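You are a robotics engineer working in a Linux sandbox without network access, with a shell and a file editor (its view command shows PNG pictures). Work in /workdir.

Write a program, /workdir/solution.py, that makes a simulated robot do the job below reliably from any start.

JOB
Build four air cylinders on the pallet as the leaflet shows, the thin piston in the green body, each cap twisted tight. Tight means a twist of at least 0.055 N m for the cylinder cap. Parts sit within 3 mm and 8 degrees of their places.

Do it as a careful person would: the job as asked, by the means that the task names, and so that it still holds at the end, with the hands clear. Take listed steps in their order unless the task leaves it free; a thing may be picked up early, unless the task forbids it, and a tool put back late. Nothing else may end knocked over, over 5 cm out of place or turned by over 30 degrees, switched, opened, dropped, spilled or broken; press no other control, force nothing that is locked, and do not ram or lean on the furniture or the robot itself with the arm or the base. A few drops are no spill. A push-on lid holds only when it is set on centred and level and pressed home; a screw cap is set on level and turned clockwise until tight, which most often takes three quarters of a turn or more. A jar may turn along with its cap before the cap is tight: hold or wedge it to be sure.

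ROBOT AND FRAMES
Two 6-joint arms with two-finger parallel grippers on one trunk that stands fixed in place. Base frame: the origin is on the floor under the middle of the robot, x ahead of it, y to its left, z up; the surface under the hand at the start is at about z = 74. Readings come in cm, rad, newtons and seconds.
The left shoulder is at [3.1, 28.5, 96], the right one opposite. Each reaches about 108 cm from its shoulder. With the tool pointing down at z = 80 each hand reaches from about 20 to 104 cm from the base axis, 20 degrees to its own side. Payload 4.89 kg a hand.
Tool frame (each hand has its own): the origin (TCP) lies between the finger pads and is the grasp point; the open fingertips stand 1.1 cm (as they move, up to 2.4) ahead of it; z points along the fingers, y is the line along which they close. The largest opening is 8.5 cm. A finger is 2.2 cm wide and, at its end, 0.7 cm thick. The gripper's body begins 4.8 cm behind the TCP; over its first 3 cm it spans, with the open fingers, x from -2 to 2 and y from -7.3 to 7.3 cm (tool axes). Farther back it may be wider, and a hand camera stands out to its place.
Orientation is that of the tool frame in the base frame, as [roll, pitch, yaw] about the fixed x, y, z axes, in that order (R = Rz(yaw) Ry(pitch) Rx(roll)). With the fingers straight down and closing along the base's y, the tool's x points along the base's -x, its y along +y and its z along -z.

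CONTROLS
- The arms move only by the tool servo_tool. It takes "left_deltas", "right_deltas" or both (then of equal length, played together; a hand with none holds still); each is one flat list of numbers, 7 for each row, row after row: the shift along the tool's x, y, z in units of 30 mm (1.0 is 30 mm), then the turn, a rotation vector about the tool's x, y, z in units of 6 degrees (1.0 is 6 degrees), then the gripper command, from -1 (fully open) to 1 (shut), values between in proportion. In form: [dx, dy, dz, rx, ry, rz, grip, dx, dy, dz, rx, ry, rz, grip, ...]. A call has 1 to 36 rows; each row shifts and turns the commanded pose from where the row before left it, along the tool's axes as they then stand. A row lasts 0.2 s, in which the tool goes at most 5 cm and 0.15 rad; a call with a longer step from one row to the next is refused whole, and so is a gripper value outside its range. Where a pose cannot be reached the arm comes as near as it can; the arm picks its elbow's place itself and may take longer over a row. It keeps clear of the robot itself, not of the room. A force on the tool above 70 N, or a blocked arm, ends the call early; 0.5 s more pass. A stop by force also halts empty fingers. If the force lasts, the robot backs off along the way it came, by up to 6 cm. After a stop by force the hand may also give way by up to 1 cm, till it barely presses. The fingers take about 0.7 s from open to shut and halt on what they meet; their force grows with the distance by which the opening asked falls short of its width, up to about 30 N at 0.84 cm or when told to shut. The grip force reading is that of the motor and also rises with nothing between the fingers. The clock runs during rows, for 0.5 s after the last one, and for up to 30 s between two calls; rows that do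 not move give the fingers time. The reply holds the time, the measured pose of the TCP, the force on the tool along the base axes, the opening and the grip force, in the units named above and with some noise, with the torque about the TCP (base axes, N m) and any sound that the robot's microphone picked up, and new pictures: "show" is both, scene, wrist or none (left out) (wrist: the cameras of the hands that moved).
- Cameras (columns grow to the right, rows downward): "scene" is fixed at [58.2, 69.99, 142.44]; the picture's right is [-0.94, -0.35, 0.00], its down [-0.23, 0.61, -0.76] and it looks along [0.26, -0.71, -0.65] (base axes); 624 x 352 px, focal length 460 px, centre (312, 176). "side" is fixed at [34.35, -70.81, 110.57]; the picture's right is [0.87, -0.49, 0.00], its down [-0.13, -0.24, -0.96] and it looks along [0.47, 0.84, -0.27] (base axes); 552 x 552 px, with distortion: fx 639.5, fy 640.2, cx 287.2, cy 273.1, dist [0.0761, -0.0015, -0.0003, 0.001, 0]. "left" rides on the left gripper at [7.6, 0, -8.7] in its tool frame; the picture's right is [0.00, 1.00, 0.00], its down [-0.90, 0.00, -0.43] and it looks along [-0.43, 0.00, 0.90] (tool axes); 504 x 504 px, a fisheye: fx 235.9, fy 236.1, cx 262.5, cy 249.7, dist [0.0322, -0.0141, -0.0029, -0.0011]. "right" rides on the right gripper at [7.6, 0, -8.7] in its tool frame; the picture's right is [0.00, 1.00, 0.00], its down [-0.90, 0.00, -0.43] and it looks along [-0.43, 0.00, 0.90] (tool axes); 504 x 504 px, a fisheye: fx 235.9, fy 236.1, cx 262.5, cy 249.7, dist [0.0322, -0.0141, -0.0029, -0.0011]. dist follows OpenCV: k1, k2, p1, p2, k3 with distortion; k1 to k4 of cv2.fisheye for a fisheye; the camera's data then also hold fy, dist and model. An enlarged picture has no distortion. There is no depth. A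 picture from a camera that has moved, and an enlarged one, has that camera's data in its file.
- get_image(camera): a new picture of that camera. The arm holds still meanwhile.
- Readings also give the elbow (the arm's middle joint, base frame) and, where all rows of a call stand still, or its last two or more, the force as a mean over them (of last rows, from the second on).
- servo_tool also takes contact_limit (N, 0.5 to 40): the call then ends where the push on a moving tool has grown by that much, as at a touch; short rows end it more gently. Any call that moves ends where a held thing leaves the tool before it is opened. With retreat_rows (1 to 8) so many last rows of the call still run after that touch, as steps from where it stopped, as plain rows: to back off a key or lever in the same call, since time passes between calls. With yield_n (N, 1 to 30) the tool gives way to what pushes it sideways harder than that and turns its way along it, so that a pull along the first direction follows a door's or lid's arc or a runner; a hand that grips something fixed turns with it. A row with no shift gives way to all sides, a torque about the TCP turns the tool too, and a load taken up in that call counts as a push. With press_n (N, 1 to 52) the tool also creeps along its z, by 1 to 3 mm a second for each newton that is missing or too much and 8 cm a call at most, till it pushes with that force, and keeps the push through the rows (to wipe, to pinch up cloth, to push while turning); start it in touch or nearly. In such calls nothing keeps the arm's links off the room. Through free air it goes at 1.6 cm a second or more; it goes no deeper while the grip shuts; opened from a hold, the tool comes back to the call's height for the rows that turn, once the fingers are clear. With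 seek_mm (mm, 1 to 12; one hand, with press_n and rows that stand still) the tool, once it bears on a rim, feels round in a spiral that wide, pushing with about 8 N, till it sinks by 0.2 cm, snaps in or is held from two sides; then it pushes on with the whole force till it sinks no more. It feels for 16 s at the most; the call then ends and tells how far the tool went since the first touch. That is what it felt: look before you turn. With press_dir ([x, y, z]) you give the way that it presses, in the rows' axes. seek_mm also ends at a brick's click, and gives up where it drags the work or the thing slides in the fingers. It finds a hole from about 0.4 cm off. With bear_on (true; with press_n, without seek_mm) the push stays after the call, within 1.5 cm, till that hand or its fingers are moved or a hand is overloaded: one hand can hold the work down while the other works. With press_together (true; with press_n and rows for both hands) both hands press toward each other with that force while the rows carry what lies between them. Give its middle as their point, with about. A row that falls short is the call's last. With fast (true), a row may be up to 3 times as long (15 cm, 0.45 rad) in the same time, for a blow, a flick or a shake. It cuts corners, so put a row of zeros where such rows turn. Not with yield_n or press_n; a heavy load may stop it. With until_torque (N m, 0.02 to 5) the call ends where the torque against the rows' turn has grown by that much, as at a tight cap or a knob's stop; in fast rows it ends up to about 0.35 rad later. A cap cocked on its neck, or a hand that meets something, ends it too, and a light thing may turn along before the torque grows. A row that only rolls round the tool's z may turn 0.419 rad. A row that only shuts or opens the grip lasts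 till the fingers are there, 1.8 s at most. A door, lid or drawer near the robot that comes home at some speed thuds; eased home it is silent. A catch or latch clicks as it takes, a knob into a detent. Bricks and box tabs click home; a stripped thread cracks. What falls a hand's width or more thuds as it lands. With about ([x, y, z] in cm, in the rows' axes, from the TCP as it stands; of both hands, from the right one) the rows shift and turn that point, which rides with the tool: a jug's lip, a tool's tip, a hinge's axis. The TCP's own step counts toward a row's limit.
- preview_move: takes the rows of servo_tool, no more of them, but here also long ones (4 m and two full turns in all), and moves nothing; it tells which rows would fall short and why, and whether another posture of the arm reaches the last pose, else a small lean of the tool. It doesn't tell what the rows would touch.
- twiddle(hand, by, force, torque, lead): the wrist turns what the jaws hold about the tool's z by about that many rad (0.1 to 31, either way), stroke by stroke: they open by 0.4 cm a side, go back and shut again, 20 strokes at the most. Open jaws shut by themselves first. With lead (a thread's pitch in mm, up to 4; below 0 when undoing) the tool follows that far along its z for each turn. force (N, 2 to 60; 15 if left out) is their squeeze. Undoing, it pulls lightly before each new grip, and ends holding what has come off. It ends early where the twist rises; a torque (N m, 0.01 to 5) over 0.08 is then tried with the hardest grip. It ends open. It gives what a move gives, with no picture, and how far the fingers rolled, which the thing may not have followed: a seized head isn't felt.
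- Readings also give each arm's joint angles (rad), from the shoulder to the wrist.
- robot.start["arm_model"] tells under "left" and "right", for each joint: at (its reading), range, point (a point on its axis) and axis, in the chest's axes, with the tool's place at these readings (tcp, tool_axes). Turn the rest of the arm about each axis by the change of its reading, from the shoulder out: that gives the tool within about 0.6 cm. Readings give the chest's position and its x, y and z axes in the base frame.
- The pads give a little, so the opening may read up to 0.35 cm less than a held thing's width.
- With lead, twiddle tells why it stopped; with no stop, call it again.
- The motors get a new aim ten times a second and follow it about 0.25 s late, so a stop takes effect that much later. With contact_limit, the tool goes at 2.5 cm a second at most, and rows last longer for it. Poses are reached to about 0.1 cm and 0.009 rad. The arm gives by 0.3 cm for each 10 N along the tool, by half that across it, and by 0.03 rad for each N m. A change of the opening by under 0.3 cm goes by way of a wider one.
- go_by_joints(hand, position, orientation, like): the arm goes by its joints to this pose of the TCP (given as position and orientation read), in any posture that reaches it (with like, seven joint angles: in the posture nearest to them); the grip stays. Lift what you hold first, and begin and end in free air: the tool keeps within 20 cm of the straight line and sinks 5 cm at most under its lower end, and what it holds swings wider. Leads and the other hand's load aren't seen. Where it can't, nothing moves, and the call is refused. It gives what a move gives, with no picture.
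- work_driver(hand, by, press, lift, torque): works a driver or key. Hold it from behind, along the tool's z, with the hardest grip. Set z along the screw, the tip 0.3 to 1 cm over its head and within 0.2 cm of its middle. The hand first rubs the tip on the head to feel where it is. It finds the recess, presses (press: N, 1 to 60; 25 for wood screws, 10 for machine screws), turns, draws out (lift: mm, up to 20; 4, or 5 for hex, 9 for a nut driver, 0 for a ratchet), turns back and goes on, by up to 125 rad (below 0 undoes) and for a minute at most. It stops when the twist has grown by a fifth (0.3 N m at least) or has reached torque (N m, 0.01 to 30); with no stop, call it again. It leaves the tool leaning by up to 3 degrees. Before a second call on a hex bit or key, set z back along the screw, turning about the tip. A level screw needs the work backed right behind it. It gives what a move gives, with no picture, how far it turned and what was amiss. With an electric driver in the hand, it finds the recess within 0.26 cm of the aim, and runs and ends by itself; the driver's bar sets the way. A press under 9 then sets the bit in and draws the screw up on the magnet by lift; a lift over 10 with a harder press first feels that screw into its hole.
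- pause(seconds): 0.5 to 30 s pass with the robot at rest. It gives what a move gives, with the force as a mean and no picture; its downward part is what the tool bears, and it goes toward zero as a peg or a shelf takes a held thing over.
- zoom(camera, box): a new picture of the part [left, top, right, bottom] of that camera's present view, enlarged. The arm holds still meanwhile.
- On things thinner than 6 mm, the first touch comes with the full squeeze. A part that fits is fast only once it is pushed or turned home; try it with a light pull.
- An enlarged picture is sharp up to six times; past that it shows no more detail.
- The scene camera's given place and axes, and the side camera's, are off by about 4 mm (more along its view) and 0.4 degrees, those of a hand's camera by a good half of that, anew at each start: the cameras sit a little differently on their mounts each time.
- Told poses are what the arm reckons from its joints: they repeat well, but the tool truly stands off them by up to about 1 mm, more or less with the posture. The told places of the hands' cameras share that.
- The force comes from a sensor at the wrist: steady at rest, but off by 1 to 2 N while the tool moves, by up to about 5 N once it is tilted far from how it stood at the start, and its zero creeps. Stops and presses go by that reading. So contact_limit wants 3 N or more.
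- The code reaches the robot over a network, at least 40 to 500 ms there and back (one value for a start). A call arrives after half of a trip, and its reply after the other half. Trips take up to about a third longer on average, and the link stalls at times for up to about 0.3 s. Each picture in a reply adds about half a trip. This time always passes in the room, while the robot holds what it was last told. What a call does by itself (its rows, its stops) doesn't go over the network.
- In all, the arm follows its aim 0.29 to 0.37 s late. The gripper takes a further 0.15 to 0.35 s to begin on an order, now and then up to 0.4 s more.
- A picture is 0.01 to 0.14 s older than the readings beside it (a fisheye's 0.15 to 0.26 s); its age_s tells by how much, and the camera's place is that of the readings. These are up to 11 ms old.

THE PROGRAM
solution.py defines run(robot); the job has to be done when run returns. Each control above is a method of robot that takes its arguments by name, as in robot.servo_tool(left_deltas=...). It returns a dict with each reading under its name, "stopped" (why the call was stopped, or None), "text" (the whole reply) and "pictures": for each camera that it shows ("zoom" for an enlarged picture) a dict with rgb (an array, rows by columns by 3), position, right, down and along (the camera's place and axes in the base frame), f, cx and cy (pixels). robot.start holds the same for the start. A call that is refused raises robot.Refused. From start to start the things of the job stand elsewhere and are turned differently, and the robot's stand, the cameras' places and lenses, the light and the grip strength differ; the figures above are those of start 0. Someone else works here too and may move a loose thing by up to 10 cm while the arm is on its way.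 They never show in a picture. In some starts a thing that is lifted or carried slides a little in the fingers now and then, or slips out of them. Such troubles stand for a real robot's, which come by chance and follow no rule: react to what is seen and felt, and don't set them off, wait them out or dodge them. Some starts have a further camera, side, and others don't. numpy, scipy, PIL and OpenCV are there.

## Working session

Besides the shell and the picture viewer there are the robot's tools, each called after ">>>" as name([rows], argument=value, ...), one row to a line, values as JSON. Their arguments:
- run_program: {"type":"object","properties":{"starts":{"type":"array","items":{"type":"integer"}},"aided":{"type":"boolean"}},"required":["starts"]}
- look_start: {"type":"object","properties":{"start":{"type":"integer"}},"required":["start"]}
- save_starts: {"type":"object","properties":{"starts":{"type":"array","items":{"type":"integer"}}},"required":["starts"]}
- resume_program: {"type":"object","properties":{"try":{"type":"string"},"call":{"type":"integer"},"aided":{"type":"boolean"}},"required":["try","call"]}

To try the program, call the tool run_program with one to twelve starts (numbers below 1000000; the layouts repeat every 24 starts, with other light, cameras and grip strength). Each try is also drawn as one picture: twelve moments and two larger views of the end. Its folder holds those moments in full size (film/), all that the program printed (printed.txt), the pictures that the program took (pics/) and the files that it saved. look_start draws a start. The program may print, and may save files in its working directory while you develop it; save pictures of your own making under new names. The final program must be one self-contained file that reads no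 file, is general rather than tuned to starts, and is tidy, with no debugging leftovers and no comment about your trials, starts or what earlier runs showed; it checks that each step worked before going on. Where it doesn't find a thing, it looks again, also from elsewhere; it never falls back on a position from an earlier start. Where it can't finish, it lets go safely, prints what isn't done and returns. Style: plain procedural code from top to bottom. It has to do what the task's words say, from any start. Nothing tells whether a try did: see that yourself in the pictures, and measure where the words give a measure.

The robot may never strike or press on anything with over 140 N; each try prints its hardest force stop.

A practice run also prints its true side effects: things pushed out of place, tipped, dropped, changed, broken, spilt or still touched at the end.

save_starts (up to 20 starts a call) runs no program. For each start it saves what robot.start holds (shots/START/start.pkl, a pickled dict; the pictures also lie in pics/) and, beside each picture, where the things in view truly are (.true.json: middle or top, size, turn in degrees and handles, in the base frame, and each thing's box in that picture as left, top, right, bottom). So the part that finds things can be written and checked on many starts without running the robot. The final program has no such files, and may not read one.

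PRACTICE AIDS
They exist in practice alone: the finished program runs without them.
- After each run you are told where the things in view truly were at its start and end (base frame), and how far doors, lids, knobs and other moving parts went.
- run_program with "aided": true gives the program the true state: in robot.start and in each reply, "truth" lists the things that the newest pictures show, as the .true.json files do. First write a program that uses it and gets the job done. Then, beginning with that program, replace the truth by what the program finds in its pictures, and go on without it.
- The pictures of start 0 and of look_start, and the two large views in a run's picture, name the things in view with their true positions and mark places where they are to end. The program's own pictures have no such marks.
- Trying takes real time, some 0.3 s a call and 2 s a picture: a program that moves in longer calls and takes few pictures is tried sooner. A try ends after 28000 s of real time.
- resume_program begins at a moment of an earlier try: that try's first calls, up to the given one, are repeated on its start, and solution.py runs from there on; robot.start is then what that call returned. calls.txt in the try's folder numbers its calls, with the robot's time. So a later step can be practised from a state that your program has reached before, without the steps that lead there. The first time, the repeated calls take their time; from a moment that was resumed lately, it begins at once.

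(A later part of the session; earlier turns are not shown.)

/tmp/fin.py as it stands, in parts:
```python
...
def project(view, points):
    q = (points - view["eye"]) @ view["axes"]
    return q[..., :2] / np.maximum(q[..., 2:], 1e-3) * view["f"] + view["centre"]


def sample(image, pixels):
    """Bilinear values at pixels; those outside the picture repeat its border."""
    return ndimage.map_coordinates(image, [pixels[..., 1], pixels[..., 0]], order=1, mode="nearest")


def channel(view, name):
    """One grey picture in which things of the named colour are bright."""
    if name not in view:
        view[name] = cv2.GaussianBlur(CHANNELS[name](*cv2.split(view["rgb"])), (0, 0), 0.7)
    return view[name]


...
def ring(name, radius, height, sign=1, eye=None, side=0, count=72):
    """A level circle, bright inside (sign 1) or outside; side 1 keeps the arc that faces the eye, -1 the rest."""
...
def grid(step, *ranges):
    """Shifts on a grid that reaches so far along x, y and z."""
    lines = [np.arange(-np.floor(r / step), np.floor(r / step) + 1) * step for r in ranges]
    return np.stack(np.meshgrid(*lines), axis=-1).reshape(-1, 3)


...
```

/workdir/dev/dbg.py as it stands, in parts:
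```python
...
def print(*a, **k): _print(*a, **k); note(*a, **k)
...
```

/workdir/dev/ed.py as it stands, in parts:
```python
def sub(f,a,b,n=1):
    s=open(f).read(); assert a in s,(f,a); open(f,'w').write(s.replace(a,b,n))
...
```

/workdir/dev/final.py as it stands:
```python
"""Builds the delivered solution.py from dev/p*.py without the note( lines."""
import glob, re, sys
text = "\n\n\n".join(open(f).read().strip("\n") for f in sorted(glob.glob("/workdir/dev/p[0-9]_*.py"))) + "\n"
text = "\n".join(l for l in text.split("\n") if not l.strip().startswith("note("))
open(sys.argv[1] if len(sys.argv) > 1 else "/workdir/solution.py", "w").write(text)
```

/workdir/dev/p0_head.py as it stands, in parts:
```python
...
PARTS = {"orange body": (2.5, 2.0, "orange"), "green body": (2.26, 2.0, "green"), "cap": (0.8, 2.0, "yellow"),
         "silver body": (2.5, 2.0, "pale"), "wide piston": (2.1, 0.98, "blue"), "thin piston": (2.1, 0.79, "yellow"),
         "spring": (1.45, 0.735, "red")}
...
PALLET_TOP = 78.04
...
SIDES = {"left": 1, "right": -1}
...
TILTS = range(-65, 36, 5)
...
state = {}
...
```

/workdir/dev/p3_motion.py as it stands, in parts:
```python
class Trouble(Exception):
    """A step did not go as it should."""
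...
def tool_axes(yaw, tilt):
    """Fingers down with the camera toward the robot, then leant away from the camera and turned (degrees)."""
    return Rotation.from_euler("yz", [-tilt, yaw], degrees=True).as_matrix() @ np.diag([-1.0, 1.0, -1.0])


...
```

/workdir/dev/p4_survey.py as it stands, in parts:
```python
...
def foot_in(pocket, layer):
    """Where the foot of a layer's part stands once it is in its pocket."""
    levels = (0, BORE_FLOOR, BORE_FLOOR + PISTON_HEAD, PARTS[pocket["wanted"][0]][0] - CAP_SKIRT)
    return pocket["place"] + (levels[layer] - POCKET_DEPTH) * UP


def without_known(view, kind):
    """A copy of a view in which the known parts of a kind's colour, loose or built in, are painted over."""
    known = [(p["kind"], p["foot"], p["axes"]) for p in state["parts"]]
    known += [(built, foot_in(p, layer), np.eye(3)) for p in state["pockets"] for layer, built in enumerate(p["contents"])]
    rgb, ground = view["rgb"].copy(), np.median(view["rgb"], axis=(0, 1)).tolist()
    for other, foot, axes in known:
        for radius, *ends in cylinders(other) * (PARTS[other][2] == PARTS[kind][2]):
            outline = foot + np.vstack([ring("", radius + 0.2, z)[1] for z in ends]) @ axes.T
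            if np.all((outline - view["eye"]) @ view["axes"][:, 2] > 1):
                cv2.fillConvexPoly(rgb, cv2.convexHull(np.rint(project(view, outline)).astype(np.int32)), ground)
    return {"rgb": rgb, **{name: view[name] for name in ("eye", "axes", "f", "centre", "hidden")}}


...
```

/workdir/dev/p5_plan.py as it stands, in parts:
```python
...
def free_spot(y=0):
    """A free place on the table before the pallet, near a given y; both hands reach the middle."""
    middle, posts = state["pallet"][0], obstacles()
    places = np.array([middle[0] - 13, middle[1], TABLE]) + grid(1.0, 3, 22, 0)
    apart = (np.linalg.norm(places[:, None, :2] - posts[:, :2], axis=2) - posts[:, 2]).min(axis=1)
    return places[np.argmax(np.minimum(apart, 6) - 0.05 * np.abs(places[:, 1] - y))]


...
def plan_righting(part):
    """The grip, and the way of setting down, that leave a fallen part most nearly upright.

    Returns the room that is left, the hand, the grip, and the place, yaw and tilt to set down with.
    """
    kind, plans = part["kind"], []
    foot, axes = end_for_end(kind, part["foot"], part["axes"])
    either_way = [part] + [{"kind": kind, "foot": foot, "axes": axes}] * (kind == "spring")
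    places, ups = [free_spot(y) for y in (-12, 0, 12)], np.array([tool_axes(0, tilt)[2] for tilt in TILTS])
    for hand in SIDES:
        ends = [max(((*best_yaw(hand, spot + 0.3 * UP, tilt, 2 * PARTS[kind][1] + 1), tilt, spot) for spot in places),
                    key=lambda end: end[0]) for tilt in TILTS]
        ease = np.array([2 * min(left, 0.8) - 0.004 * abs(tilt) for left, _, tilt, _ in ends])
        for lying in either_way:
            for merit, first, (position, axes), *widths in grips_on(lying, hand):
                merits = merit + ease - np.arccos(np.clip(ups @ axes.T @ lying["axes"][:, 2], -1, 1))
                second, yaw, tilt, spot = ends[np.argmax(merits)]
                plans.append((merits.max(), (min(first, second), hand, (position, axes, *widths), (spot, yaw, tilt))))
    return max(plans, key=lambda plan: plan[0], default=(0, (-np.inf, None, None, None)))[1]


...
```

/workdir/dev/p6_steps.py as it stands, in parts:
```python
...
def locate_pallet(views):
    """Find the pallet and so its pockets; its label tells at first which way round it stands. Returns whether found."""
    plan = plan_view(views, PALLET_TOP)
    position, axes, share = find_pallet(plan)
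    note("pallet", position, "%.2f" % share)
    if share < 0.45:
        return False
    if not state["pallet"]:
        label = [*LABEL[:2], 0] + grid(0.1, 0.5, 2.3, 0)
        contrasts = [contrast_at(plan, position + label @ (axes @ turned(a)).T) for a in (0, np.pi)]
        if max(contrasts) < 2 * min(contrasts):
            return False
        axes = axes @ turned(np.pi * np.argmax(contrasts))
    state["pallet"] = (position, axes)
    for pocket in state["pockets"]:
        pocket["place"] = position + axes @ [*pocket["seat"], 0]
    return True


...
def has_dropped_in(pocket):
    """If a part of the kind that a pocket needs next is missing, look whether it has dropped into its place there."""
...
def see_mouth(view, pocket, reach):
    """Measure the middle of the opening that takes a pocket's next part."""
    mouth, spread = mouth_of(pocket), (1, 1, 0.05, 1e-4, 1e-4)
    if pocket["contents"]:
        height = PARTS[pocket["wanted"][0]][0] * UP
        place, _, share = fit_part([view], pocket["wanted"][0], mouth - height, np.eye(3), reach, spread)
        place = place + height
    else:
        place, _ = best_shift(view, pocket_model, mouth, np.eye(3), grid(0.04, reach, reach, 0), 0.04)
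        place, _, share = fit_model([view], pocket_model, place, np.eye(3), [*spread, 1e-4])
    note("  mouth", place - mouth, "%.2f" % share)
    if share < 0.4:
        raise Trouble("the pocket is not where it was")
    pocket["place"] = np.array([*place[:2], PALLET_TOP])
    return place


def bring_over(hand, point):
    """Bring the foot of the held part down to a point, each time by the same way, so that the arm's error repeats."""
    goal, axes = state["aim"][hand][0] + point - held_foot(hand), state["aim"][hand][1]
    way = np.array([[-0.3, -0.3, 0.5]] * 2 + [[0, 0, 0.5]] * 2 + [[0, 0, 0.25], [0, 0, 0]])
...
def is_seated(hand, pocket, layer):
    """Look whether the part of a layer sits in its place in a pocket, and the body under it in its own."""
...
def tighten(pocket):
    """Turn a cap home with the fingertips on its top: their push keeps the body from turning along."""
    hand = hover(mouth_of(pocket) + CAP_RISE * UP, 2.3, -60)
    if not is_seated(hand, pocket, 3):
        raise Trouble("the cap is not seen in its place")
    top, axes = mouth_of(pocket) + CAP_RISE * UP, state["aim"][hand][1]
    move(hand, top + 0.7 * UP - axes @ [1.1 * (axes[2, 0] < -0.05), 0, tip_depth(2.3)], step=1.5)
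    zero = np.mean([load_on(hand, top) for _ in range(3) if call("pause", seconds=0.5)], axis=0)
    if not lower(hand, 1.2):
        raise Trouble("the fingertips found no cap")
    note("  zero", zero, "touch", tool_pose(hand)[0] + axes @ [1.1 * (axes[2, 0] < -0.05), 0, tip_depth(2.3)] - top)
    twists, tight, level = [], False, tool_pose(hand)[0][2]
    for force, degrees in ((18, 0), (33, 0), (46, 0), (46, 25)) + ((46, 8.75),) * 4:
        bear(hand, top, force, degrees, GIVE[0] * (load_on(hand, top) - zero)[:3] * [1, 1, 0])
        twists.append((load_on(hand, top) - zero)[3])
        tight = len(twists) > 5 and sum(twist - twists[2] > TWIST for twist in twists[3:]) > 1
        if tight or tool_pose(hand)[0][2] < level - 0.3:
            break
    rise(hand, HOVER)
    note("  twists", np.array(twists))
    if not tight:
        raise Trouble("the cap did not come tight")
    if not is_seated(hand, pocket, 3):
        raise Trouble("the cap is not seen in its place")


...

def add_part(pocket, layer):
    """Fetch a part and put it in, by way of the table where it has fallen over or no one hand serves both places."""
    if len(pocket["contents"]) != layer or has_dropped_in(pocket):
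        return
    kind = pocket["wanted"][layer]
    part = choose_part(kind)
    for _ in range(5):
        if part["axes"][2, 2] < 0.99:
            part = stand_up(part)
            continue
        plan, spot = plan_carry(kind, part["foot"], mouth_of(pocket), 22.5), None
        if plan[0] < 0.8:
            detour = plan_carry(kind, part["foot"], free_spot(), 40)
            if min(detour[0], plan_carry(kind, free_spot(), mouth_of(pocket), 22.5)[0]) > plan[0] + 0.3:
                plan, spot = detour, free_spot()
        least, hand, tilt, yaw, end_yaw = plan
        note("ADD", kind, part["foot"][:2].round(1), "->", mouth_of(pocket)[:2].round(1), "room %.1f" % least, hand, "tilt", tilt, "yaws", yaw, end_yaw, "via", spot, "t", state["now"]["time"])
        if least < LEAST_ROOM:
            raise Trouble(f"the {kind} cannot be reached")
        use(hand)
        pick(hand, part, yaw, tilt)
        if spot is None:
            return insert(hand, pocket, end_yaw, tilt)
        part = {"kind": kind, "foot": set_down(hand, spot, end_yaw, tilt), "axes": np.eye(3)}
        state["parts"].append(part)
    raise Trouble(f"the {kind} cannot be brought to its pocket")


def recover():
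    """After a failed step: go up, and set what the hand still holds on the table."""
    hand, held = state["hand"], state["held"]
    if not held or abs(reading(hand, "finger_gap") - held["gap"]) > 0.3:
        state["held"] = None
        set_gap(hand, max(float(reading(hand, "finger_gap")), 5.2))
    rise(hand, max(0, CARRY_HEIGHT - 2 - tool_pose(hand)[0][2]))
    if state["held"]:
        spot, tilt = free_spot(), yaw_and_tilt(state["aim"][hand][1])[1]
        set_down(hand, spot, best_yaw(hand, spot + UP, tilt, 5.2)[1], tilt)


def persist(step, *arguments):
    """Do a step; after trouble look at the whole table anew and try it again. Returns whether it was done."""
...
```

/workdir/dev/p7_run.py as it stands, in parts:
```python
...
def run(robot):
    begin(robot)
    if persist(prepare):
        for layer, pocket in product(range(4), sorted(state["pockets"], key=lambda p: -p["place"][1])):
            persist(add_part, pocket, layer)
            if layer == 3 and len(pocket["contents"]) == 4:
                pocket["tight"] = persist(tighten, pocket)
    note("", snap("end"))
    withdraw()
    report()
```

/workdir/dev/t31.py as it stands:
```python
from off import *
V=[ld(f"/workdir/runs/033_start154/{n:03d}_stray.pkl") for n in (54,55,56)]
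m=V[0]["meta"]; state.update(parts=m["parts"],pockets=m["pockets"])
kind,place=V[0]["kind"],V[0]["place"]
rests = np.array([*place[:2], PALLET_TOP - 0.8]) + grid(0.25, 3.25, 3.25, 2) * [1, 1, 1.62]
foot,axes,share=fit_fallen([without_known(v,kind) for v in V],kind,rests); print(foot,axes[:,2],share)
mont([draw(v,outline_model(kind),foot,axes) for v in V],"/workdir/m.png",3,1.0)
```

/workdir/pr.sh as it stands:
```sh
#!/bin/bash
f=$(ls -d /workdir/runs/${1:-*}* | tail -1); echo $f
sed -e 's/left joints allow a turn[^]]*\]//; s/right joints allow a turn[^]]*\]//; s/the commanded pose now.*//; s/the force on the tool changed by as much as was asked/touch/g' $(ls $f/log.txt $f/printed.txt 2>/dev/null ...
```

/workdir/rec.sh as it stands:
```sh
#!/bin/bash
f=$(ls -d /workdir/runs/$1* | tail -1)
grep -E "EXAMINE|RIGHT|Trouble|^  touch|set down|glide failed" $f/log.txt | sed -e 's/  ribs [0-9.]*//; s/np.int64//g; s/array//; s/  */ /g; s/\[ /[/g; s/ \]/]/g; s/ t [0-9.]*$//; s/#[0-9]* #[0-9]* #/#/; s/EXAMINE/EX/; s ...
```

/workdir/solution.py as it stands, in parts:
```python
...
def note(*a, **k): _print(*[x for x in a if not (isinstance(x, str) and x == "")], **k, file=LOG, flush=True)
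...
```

View /workdir/m.png

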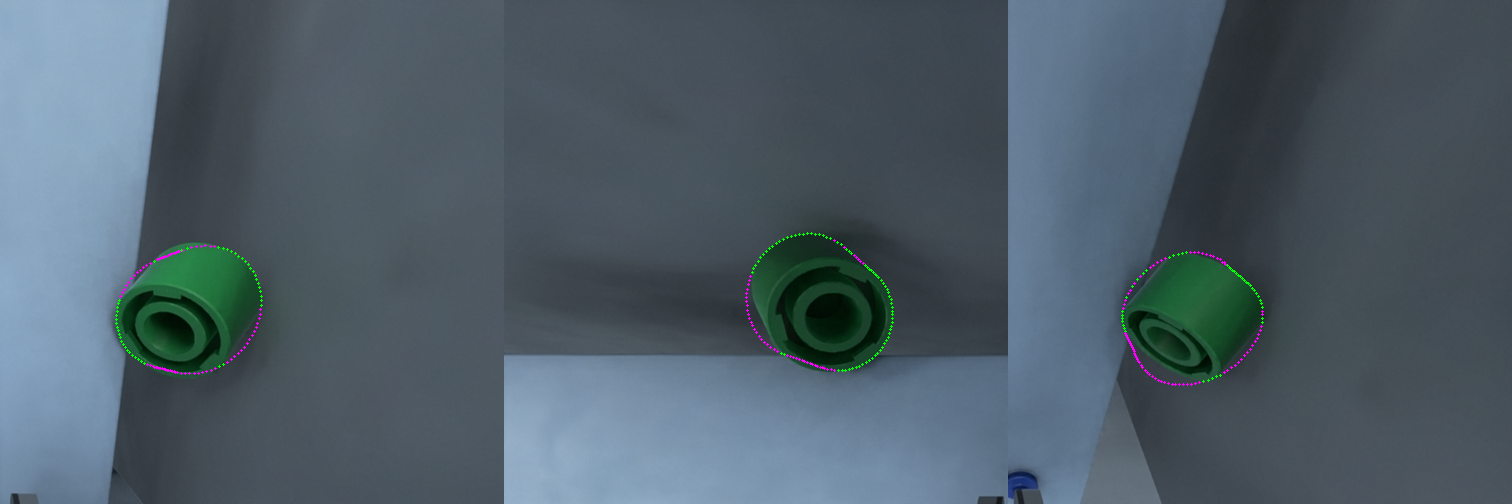

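```bash
cd /workdir; ./rec.sh 033_start152 150 | sed -n '5,16p'; grep -n -B4 "no clear way" runs/033_start152/log.txt | cut -c1-200; echo; n=$(grep -n "did not come tight" runs/033_start155/log.txt | cut -d: -f1); ./pr.sh 033_start155 150 | sed -n "$((n-16)),$((n+18))p" | grep -v -E "^overview|^parts|^pallet" | sed 's/  */ /g'
```

```text
RIGHT orange body [84.8 19.4 75.2] room 0.9 left [-121. 35.] width 4.00 5.20 (([67.559, -23.942, 74.]), (65), -65)
 set down [67.508 -23.881 76.017] 3.97
#51 EX orange body [67.5 -23.9 74.] [66.77 -25.78 76.04] [-0.43 -0.9 -0.] 0.86
RIGHT orange body [66.8 -25.8 76.] room 0.4 right [-115. -65.] width 4.00 5.20 (([70.559, 19.058, 74.]), (0), 25)
 set down [70.656 19.117 74.125] 3.97
#54 EX orange body [70.7 19.1 74.] [70.76 19.07 75.22] [-0. 0.01 1.] 0.90
Trouble: DROP silver body.
#74 EX silver body [87.2 -2.5 78.] [86.86 0.05 77.44] [0.31 0.17 -0.94] 0.28
#77 EX silver body [86.5 6.4 78.] [83.52 5.05 76.28] [0. 1. -0.01] 0.31
#80 EX silver body [93. 8.9 74.] [93.05 7.59 76.03] [0.94 0.33 0.02] 0.75
RIGHT silver body [93.1 7.6 76.] room 0.4 left [-176. -30.] width 4.51 5.71 (([67.551, -23.997, 74.]), (70), -65)
 set down [67.651 -24.061 75.395] 4.0
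84-RIGHT silver body [93.1  7.6 76. ] room 0.4 left [-176.  -30.] width 4.51 5.71 (array([ 67.551, -23.997,  74.   ]), np.int64(70), -65) t 624.4
85-  gap 4.0 4.210683823701221 22.4
86-  set down [ 67.651 -24.061  75.395] 4.0
87-  travel left [ 68.7 -24.1  85.9] [-1.2  2.6  3. ]
88:Trouble: the left hand has no clear way.

 miss [-0.036 -0.026 -0.004] miss [ 0.004 0.014 -0.004]
 sunk [ 0.014 -0.006 -0.324] [0.8 0.7 1.7]
 bear 6 0 [93.73 -1.89 82.23] [-0.1 0.1 5.8 0.04] 4.0
 bear 6 25 [93.71 -1.74 82.25] [0.3 2. 5. 0.025] 4.0
#201 seated [0.061 0.033 0.039] [0.1 0.1] 0.81
hover [94. -1.7 80.4] 1.5 55 right 20
#202 seated [-0.026 0.039 0.032] [ 0.1 -0. ] 0.81
 zero [ 0.767 -0.033 0.9 0.082] touch [-0.068 -0.034 0.078]
 bear 18 0 [94.15 -1.49 83.02] [-4.4 -2.9 15.8 0.096] 2.32
 bear 33 0 [94.2 -1.48 82.97] [-7.5 -6.4 31.4 0.095] 2.39
 bear 46 0 [94.2 -1.49 82.93] [-9.6 -6. 44.3 0.09] 2.48
 bear 46 25 [94.22 -1.53 82.92] [-8.3 -3. 45.6 0.209] 2.48
 bear 46 8.75 [94.2 -1.55 82.93] [-3. -0.9 44.6 0.103] 2.48
 bear 46 8.75 [94.22 -1.56 82.93] [-4.3 0.5 44.6 0.127] 2.48
 bear 46 8.75 [94.23 -1.56 82.93] [-2.2 1.6 45.8 0.097] 2.48
 bear 46 8.75 [94.23 -1.59 82.93] [-3. 1.2 46.9 0.136] 2.48
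 twists [0.014 0.013 0.008 0.127 0.021 0.045 0.015 0.054]
Trouble: the cap did not come tight.
#203 t 1596.1 [94.24 -1.63 86.48]
hover [93.8 -1.8 80.4] 1.5 50 right 20
#212 seated [ 0.215 0.112 -0.002] [-0. 0.] 0.81
 zero [ 0.467 -0.3 0.867 0.072] touch [-0.025 -0.055 0.057]
 bear 18 0 [94.22 -1.46 82.98] [-1.9 -3.4 15.8 0.107] 2.37
 bear 33 0 [94.27 -1.45 82.95] [-6.6 -5.4 31.4 0.11] 2.39
 bear 46 0 [94.35 -1.45 82.94] [-8.5 -7. 44.9 0.054] 2.39
 bear 46 25 [94.31 -1.53 82.94] [-5.8 -0.8 45.9 0.175] 2.44
 bear 46 8.75 [94.32 -1.55 82.95] [-3.8 -0.4 44.8 0.173] 2.39
 bear 46 8.75 [94.36 -1.59 82.94] [-4.4 0.5 45.2 0.125] 2.39
 twists [ 0.034 0.037 -0.018 0.103 0.101 0.053]
#213 seated [ 0.123 -0.092 0.047] [0.1 0. ] 0.81
#214
Cylinder 1 (orange body): done.
```

```bash
cd /workdir; for s in 144 145 148 150 152 155; do ./rec.sh 033_start$s 120 | grep -E " EX " | awk -v s=$s '{k=$3; if ($4!~/^\[/) k=k" "$4; sh=$NF; if (sh!~/^[0-9]/) sh=$(NF-1)"*"; printf "%s:%s ", substr(k,1,3), sh} END{print ""}'; done; grep -h -E "^  top" runs/033_*/log.txt | awk '{print $2}' | sort -n | tr '\n' ' ' | cut -c1-900
```

```text
sil:0.87 spr:0.60 
sil:0.81 thi:0.78 thi:0.99 wid:0.83 spr:0.66 spr:0.70 cap:0.87 cap:0.87 cap:0.88 
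ora:0.90 gre:0.98 wid:0.92 wid:0.82 wid:0.86 spr:0.77 spr:0.59 cap:0.74 cap:0.84 cap:0.90 cap:0.89 
wid:0.83 spr:0.65 
ora:0.81 ora:0.85 ora:0.86 ora:0.90 sil:0.28 sil:0.31 sil:0.75 sil:0.93 spr:0.65 spr:0.56 spr:0.56 cap:0.82 cap:0.88 cap:0.87 
sil:0.88 wid:0.79 wid:0.81 spr:0.59 cap:0.94 cap:0.89 cap:0.96 
0.03 0.04 0.05 0.05 0.06 0.09 0.10 0.10 0.11 0.11 0.11 0.11 0.12 0.12 0.12 0.12 0.12 0.12 0.12 0.12 0.12 0.12 0.12 0.12 0.12 0.12 0.12 0.12 0.13 0.13 0.13 0.13 0.13 0.13 0.13 0.13 0.13 0.13 0.14 0.14 0.14 0.14 0.14 0.14 0.14 0.15 0.17 0.18 0.18 0.21 0.21 0.21 0.22 0.22 0.22 0.23 0.23 0.23 0.23 0.25 0.27 0.54 0.55 0.55 0.56 0.56 0.56 0.57 0.57 0.58 0.59 0.60 0.61 0.61 0.62 0.62 0.62 0.63 0.64 0.64 0.65 0.66 0.66 0.66 0.66 0.67 0.68 0.68 0.69 0.69 0.70 0.72 0.72 0.72 0.73 0.74 0.74 0.74 0.74 0.75 0.75 0.76 0.76 0.77 0.77 0.77 0.77 0.77 0.77 0.77 0.77 0.77 0.78 0.79 0.79 0.80 0.80 0.81 0.81 0.81 0.82 0.82 
```

```bash
cd /workdir/dev; cat > x.py <<'EOF'
from ed import *
sub("p6_steps.py", "PALLET_TOP - 0.8]) + grid(0.25, 3.25, 3.25, 2) * [1, 1, 1.62]", "PALLET_TOP - 1.2]) + grid(0.25, 3.25, 3.25, 2.25) * [1, 1, 1.62]")
sub("p6_steps.py", '''    pocket["place"] = np.array([*place[:2], PALLET_TOP])
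    if kind in (body, "cap"):
        return True
''', '''    pocket["place"] = np.array([*place[:2], PALLET_TOP])
    if kind == body:
        return True
    if kind == "cap":
        top = project(view, place + ring("", 1.4, PARTS[kind][0])[1])
        return np.median(sample(channel(view, "yellow"), top) / (sample(channel(view, "grey"), top) + 1)) > 0.25
''')
sub("p6_steps.py", '''    if not is_seated(hand, pocket, 3):
        raise Trouble("the cap is not seen in its place")
    top, axes''', '''    if not is_seated(hand, pocket, 3):
        if is_seated(hand, pocket, 2):
            pocket["contents"].pop()
        raise Trouble("the cap is not seen in its place")
    top, axes''')
sub("p6_steps.py", '''    if not is_seated(hand, pocket, 3):
        raise Trouble("the cap is not seen in its place")


def choose''', '''    if not is_seated(hand, pocket, 3):
        raise Trouble("the cap is not seen in its place")
    pocket["tight"] = True


def choose''')
sub("p6_steps.py", '''def add_part(pocket, layer):''', '''def add_part(pocket, kind):''')
sub("p6_steps.py", '''    if len(pocket["contents"]) != layer or has_dropped_in(pocket):
        return
    kind = pocket["wanted"][layer]
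''', '')
sub("p6_steps.py", '''def recover():''', '''def build(pocket, layer):
    """Add a layer's part to a cylinder that is ready for it, and tighten it if it is the cap."""
    if len(pocket["contents"]) == layer and not has_dropped_in(pocket):
        add_part(pocket, pocket["wanted"][layer])
    if layer == 3 and len(pocket["contents"]) == 4:
        tighten(pocket)


def recover():''')
sub("p7_run.py", '''            persist(add_part, pocket, layer)
            if layer == 3 and len(pocket["contents"]) == 4:
                pocket["tight"] = persist(tighten, pocket)''', '''            persist(build, pocket, layer)''')
sub("p5_plan.py", '''    places, ups = [free_spot(y) for y in (-12, 0, 12)], np.array([tool_axes(0, tilt)[2] for tilt in TILTS])
    for hand in SIDES:
''', '''    ups = np.array([tool_axes(0, tilt)[2] for tilt in TILTS])
    for hand in SIDES:
        places = [free_spot(y * SIDES[hand]) for y in (12, 0, -12)]
''')
sub("p4_survey.py", '''    known += [(built, foot_in(p, layer), np.eye(3)) for p in state["pockets"] for layer, built in enumerate(p["contents"])]''',
 '''    for pocket in state["pockets"]:
        known += [(built, foot_in(pocket, layer), np.eye(3)) for layer, built in enumerate(pocket["contents"])]''')
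sub("t31.py", "PALLET_TOP - 0.8]) + grid(0.25, 3.25, 3.25, 2)", "PALLET_TOP - 1.2]) + grid(0.25, 3.25, 3.25, 2.25)")
EOF
python3 x.py; python3 t31.py; python3 final.py /tmp/final.py; awk 'length>120{print FILENAME": "FNR": "length}' /tmp/final.py; wc /tmp/final.py
cat > unused.py <<'EOF'
import ast,re,sys,builtins
s=open(sys.argv[1]).read(); t=ast.parse(s)
top=[n.name for n in t.body if isinstance(n,(ast.FunctionDef,ast.ClassDef))]+[x.id for n in t.body if isinstance(n,ast.Assign) for tt in n.targets for x in ast.walk(tt) if isinstance(x,ast.Name)]
print("unused top:",[n for n in top if len(re.findall(r"\b"+n+r"\b",s))<2])
known=set(top)|set(dir(builtins))|{"np","cv2","ndimage","Rotation","product"}
for f in [n for n in t.body if isinstance(n,ast.FunctionDef)]:
    st={x.id for x in ast.walk(f) if isinstance(x,ast.Name) and isinstance(x.ctx,ast.Store)}|{a.arg for x in ast.walk(f) if isinstance(x,ast.arguments) for a in x.args+[x.vararg,x.kwarg] if a}|{x.name for x in ast.walk(f) if isinstance(x,(ast.FunctionDef,ast.ExceptHandler)) and x is not f}
    ld={x.id for x in ast.walk(f) if isinstance(x,ast.Name) and isinstance(x.ctx,ast.Load)}
    if st-ld-{"_"}: print(f.name,"unused",st-ld-{"_"})
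    if ld-st-known: print(f.name,"UNDEFINED",ld-st-known)
    if (st&set(top)): print(f.name,"shadows",st&set(top))
EOF
python3 unused.py /tmp/final.py
```

```text
  ribs 1.050[83.616 38.028 74.94 ] [ 0.546 -0.639  0.542] 0.9138888888888889
 1434  9443 70462 /tmp/final.py
unused top: ['run']
finger_model unused {'eye'}
body_edges unused {'eye'}
spring_edges unused {'kind'}
cap_edges unused {'eye', 'kind'}
part_model unused {'view'}
top_model unused {'view'}
outline_model unused {'view'}
pocket_model unused {'view', 'eye'}
pallet_model unused {'eye', 'view'}
```

```bash
cd /workdir; python3 dev/final.py; cp solution.py dev/final_v1.txt; grep -c "note(" solution.py; grep -n -E "pickle|open\(|truth" solution.py
```

```text
0
```

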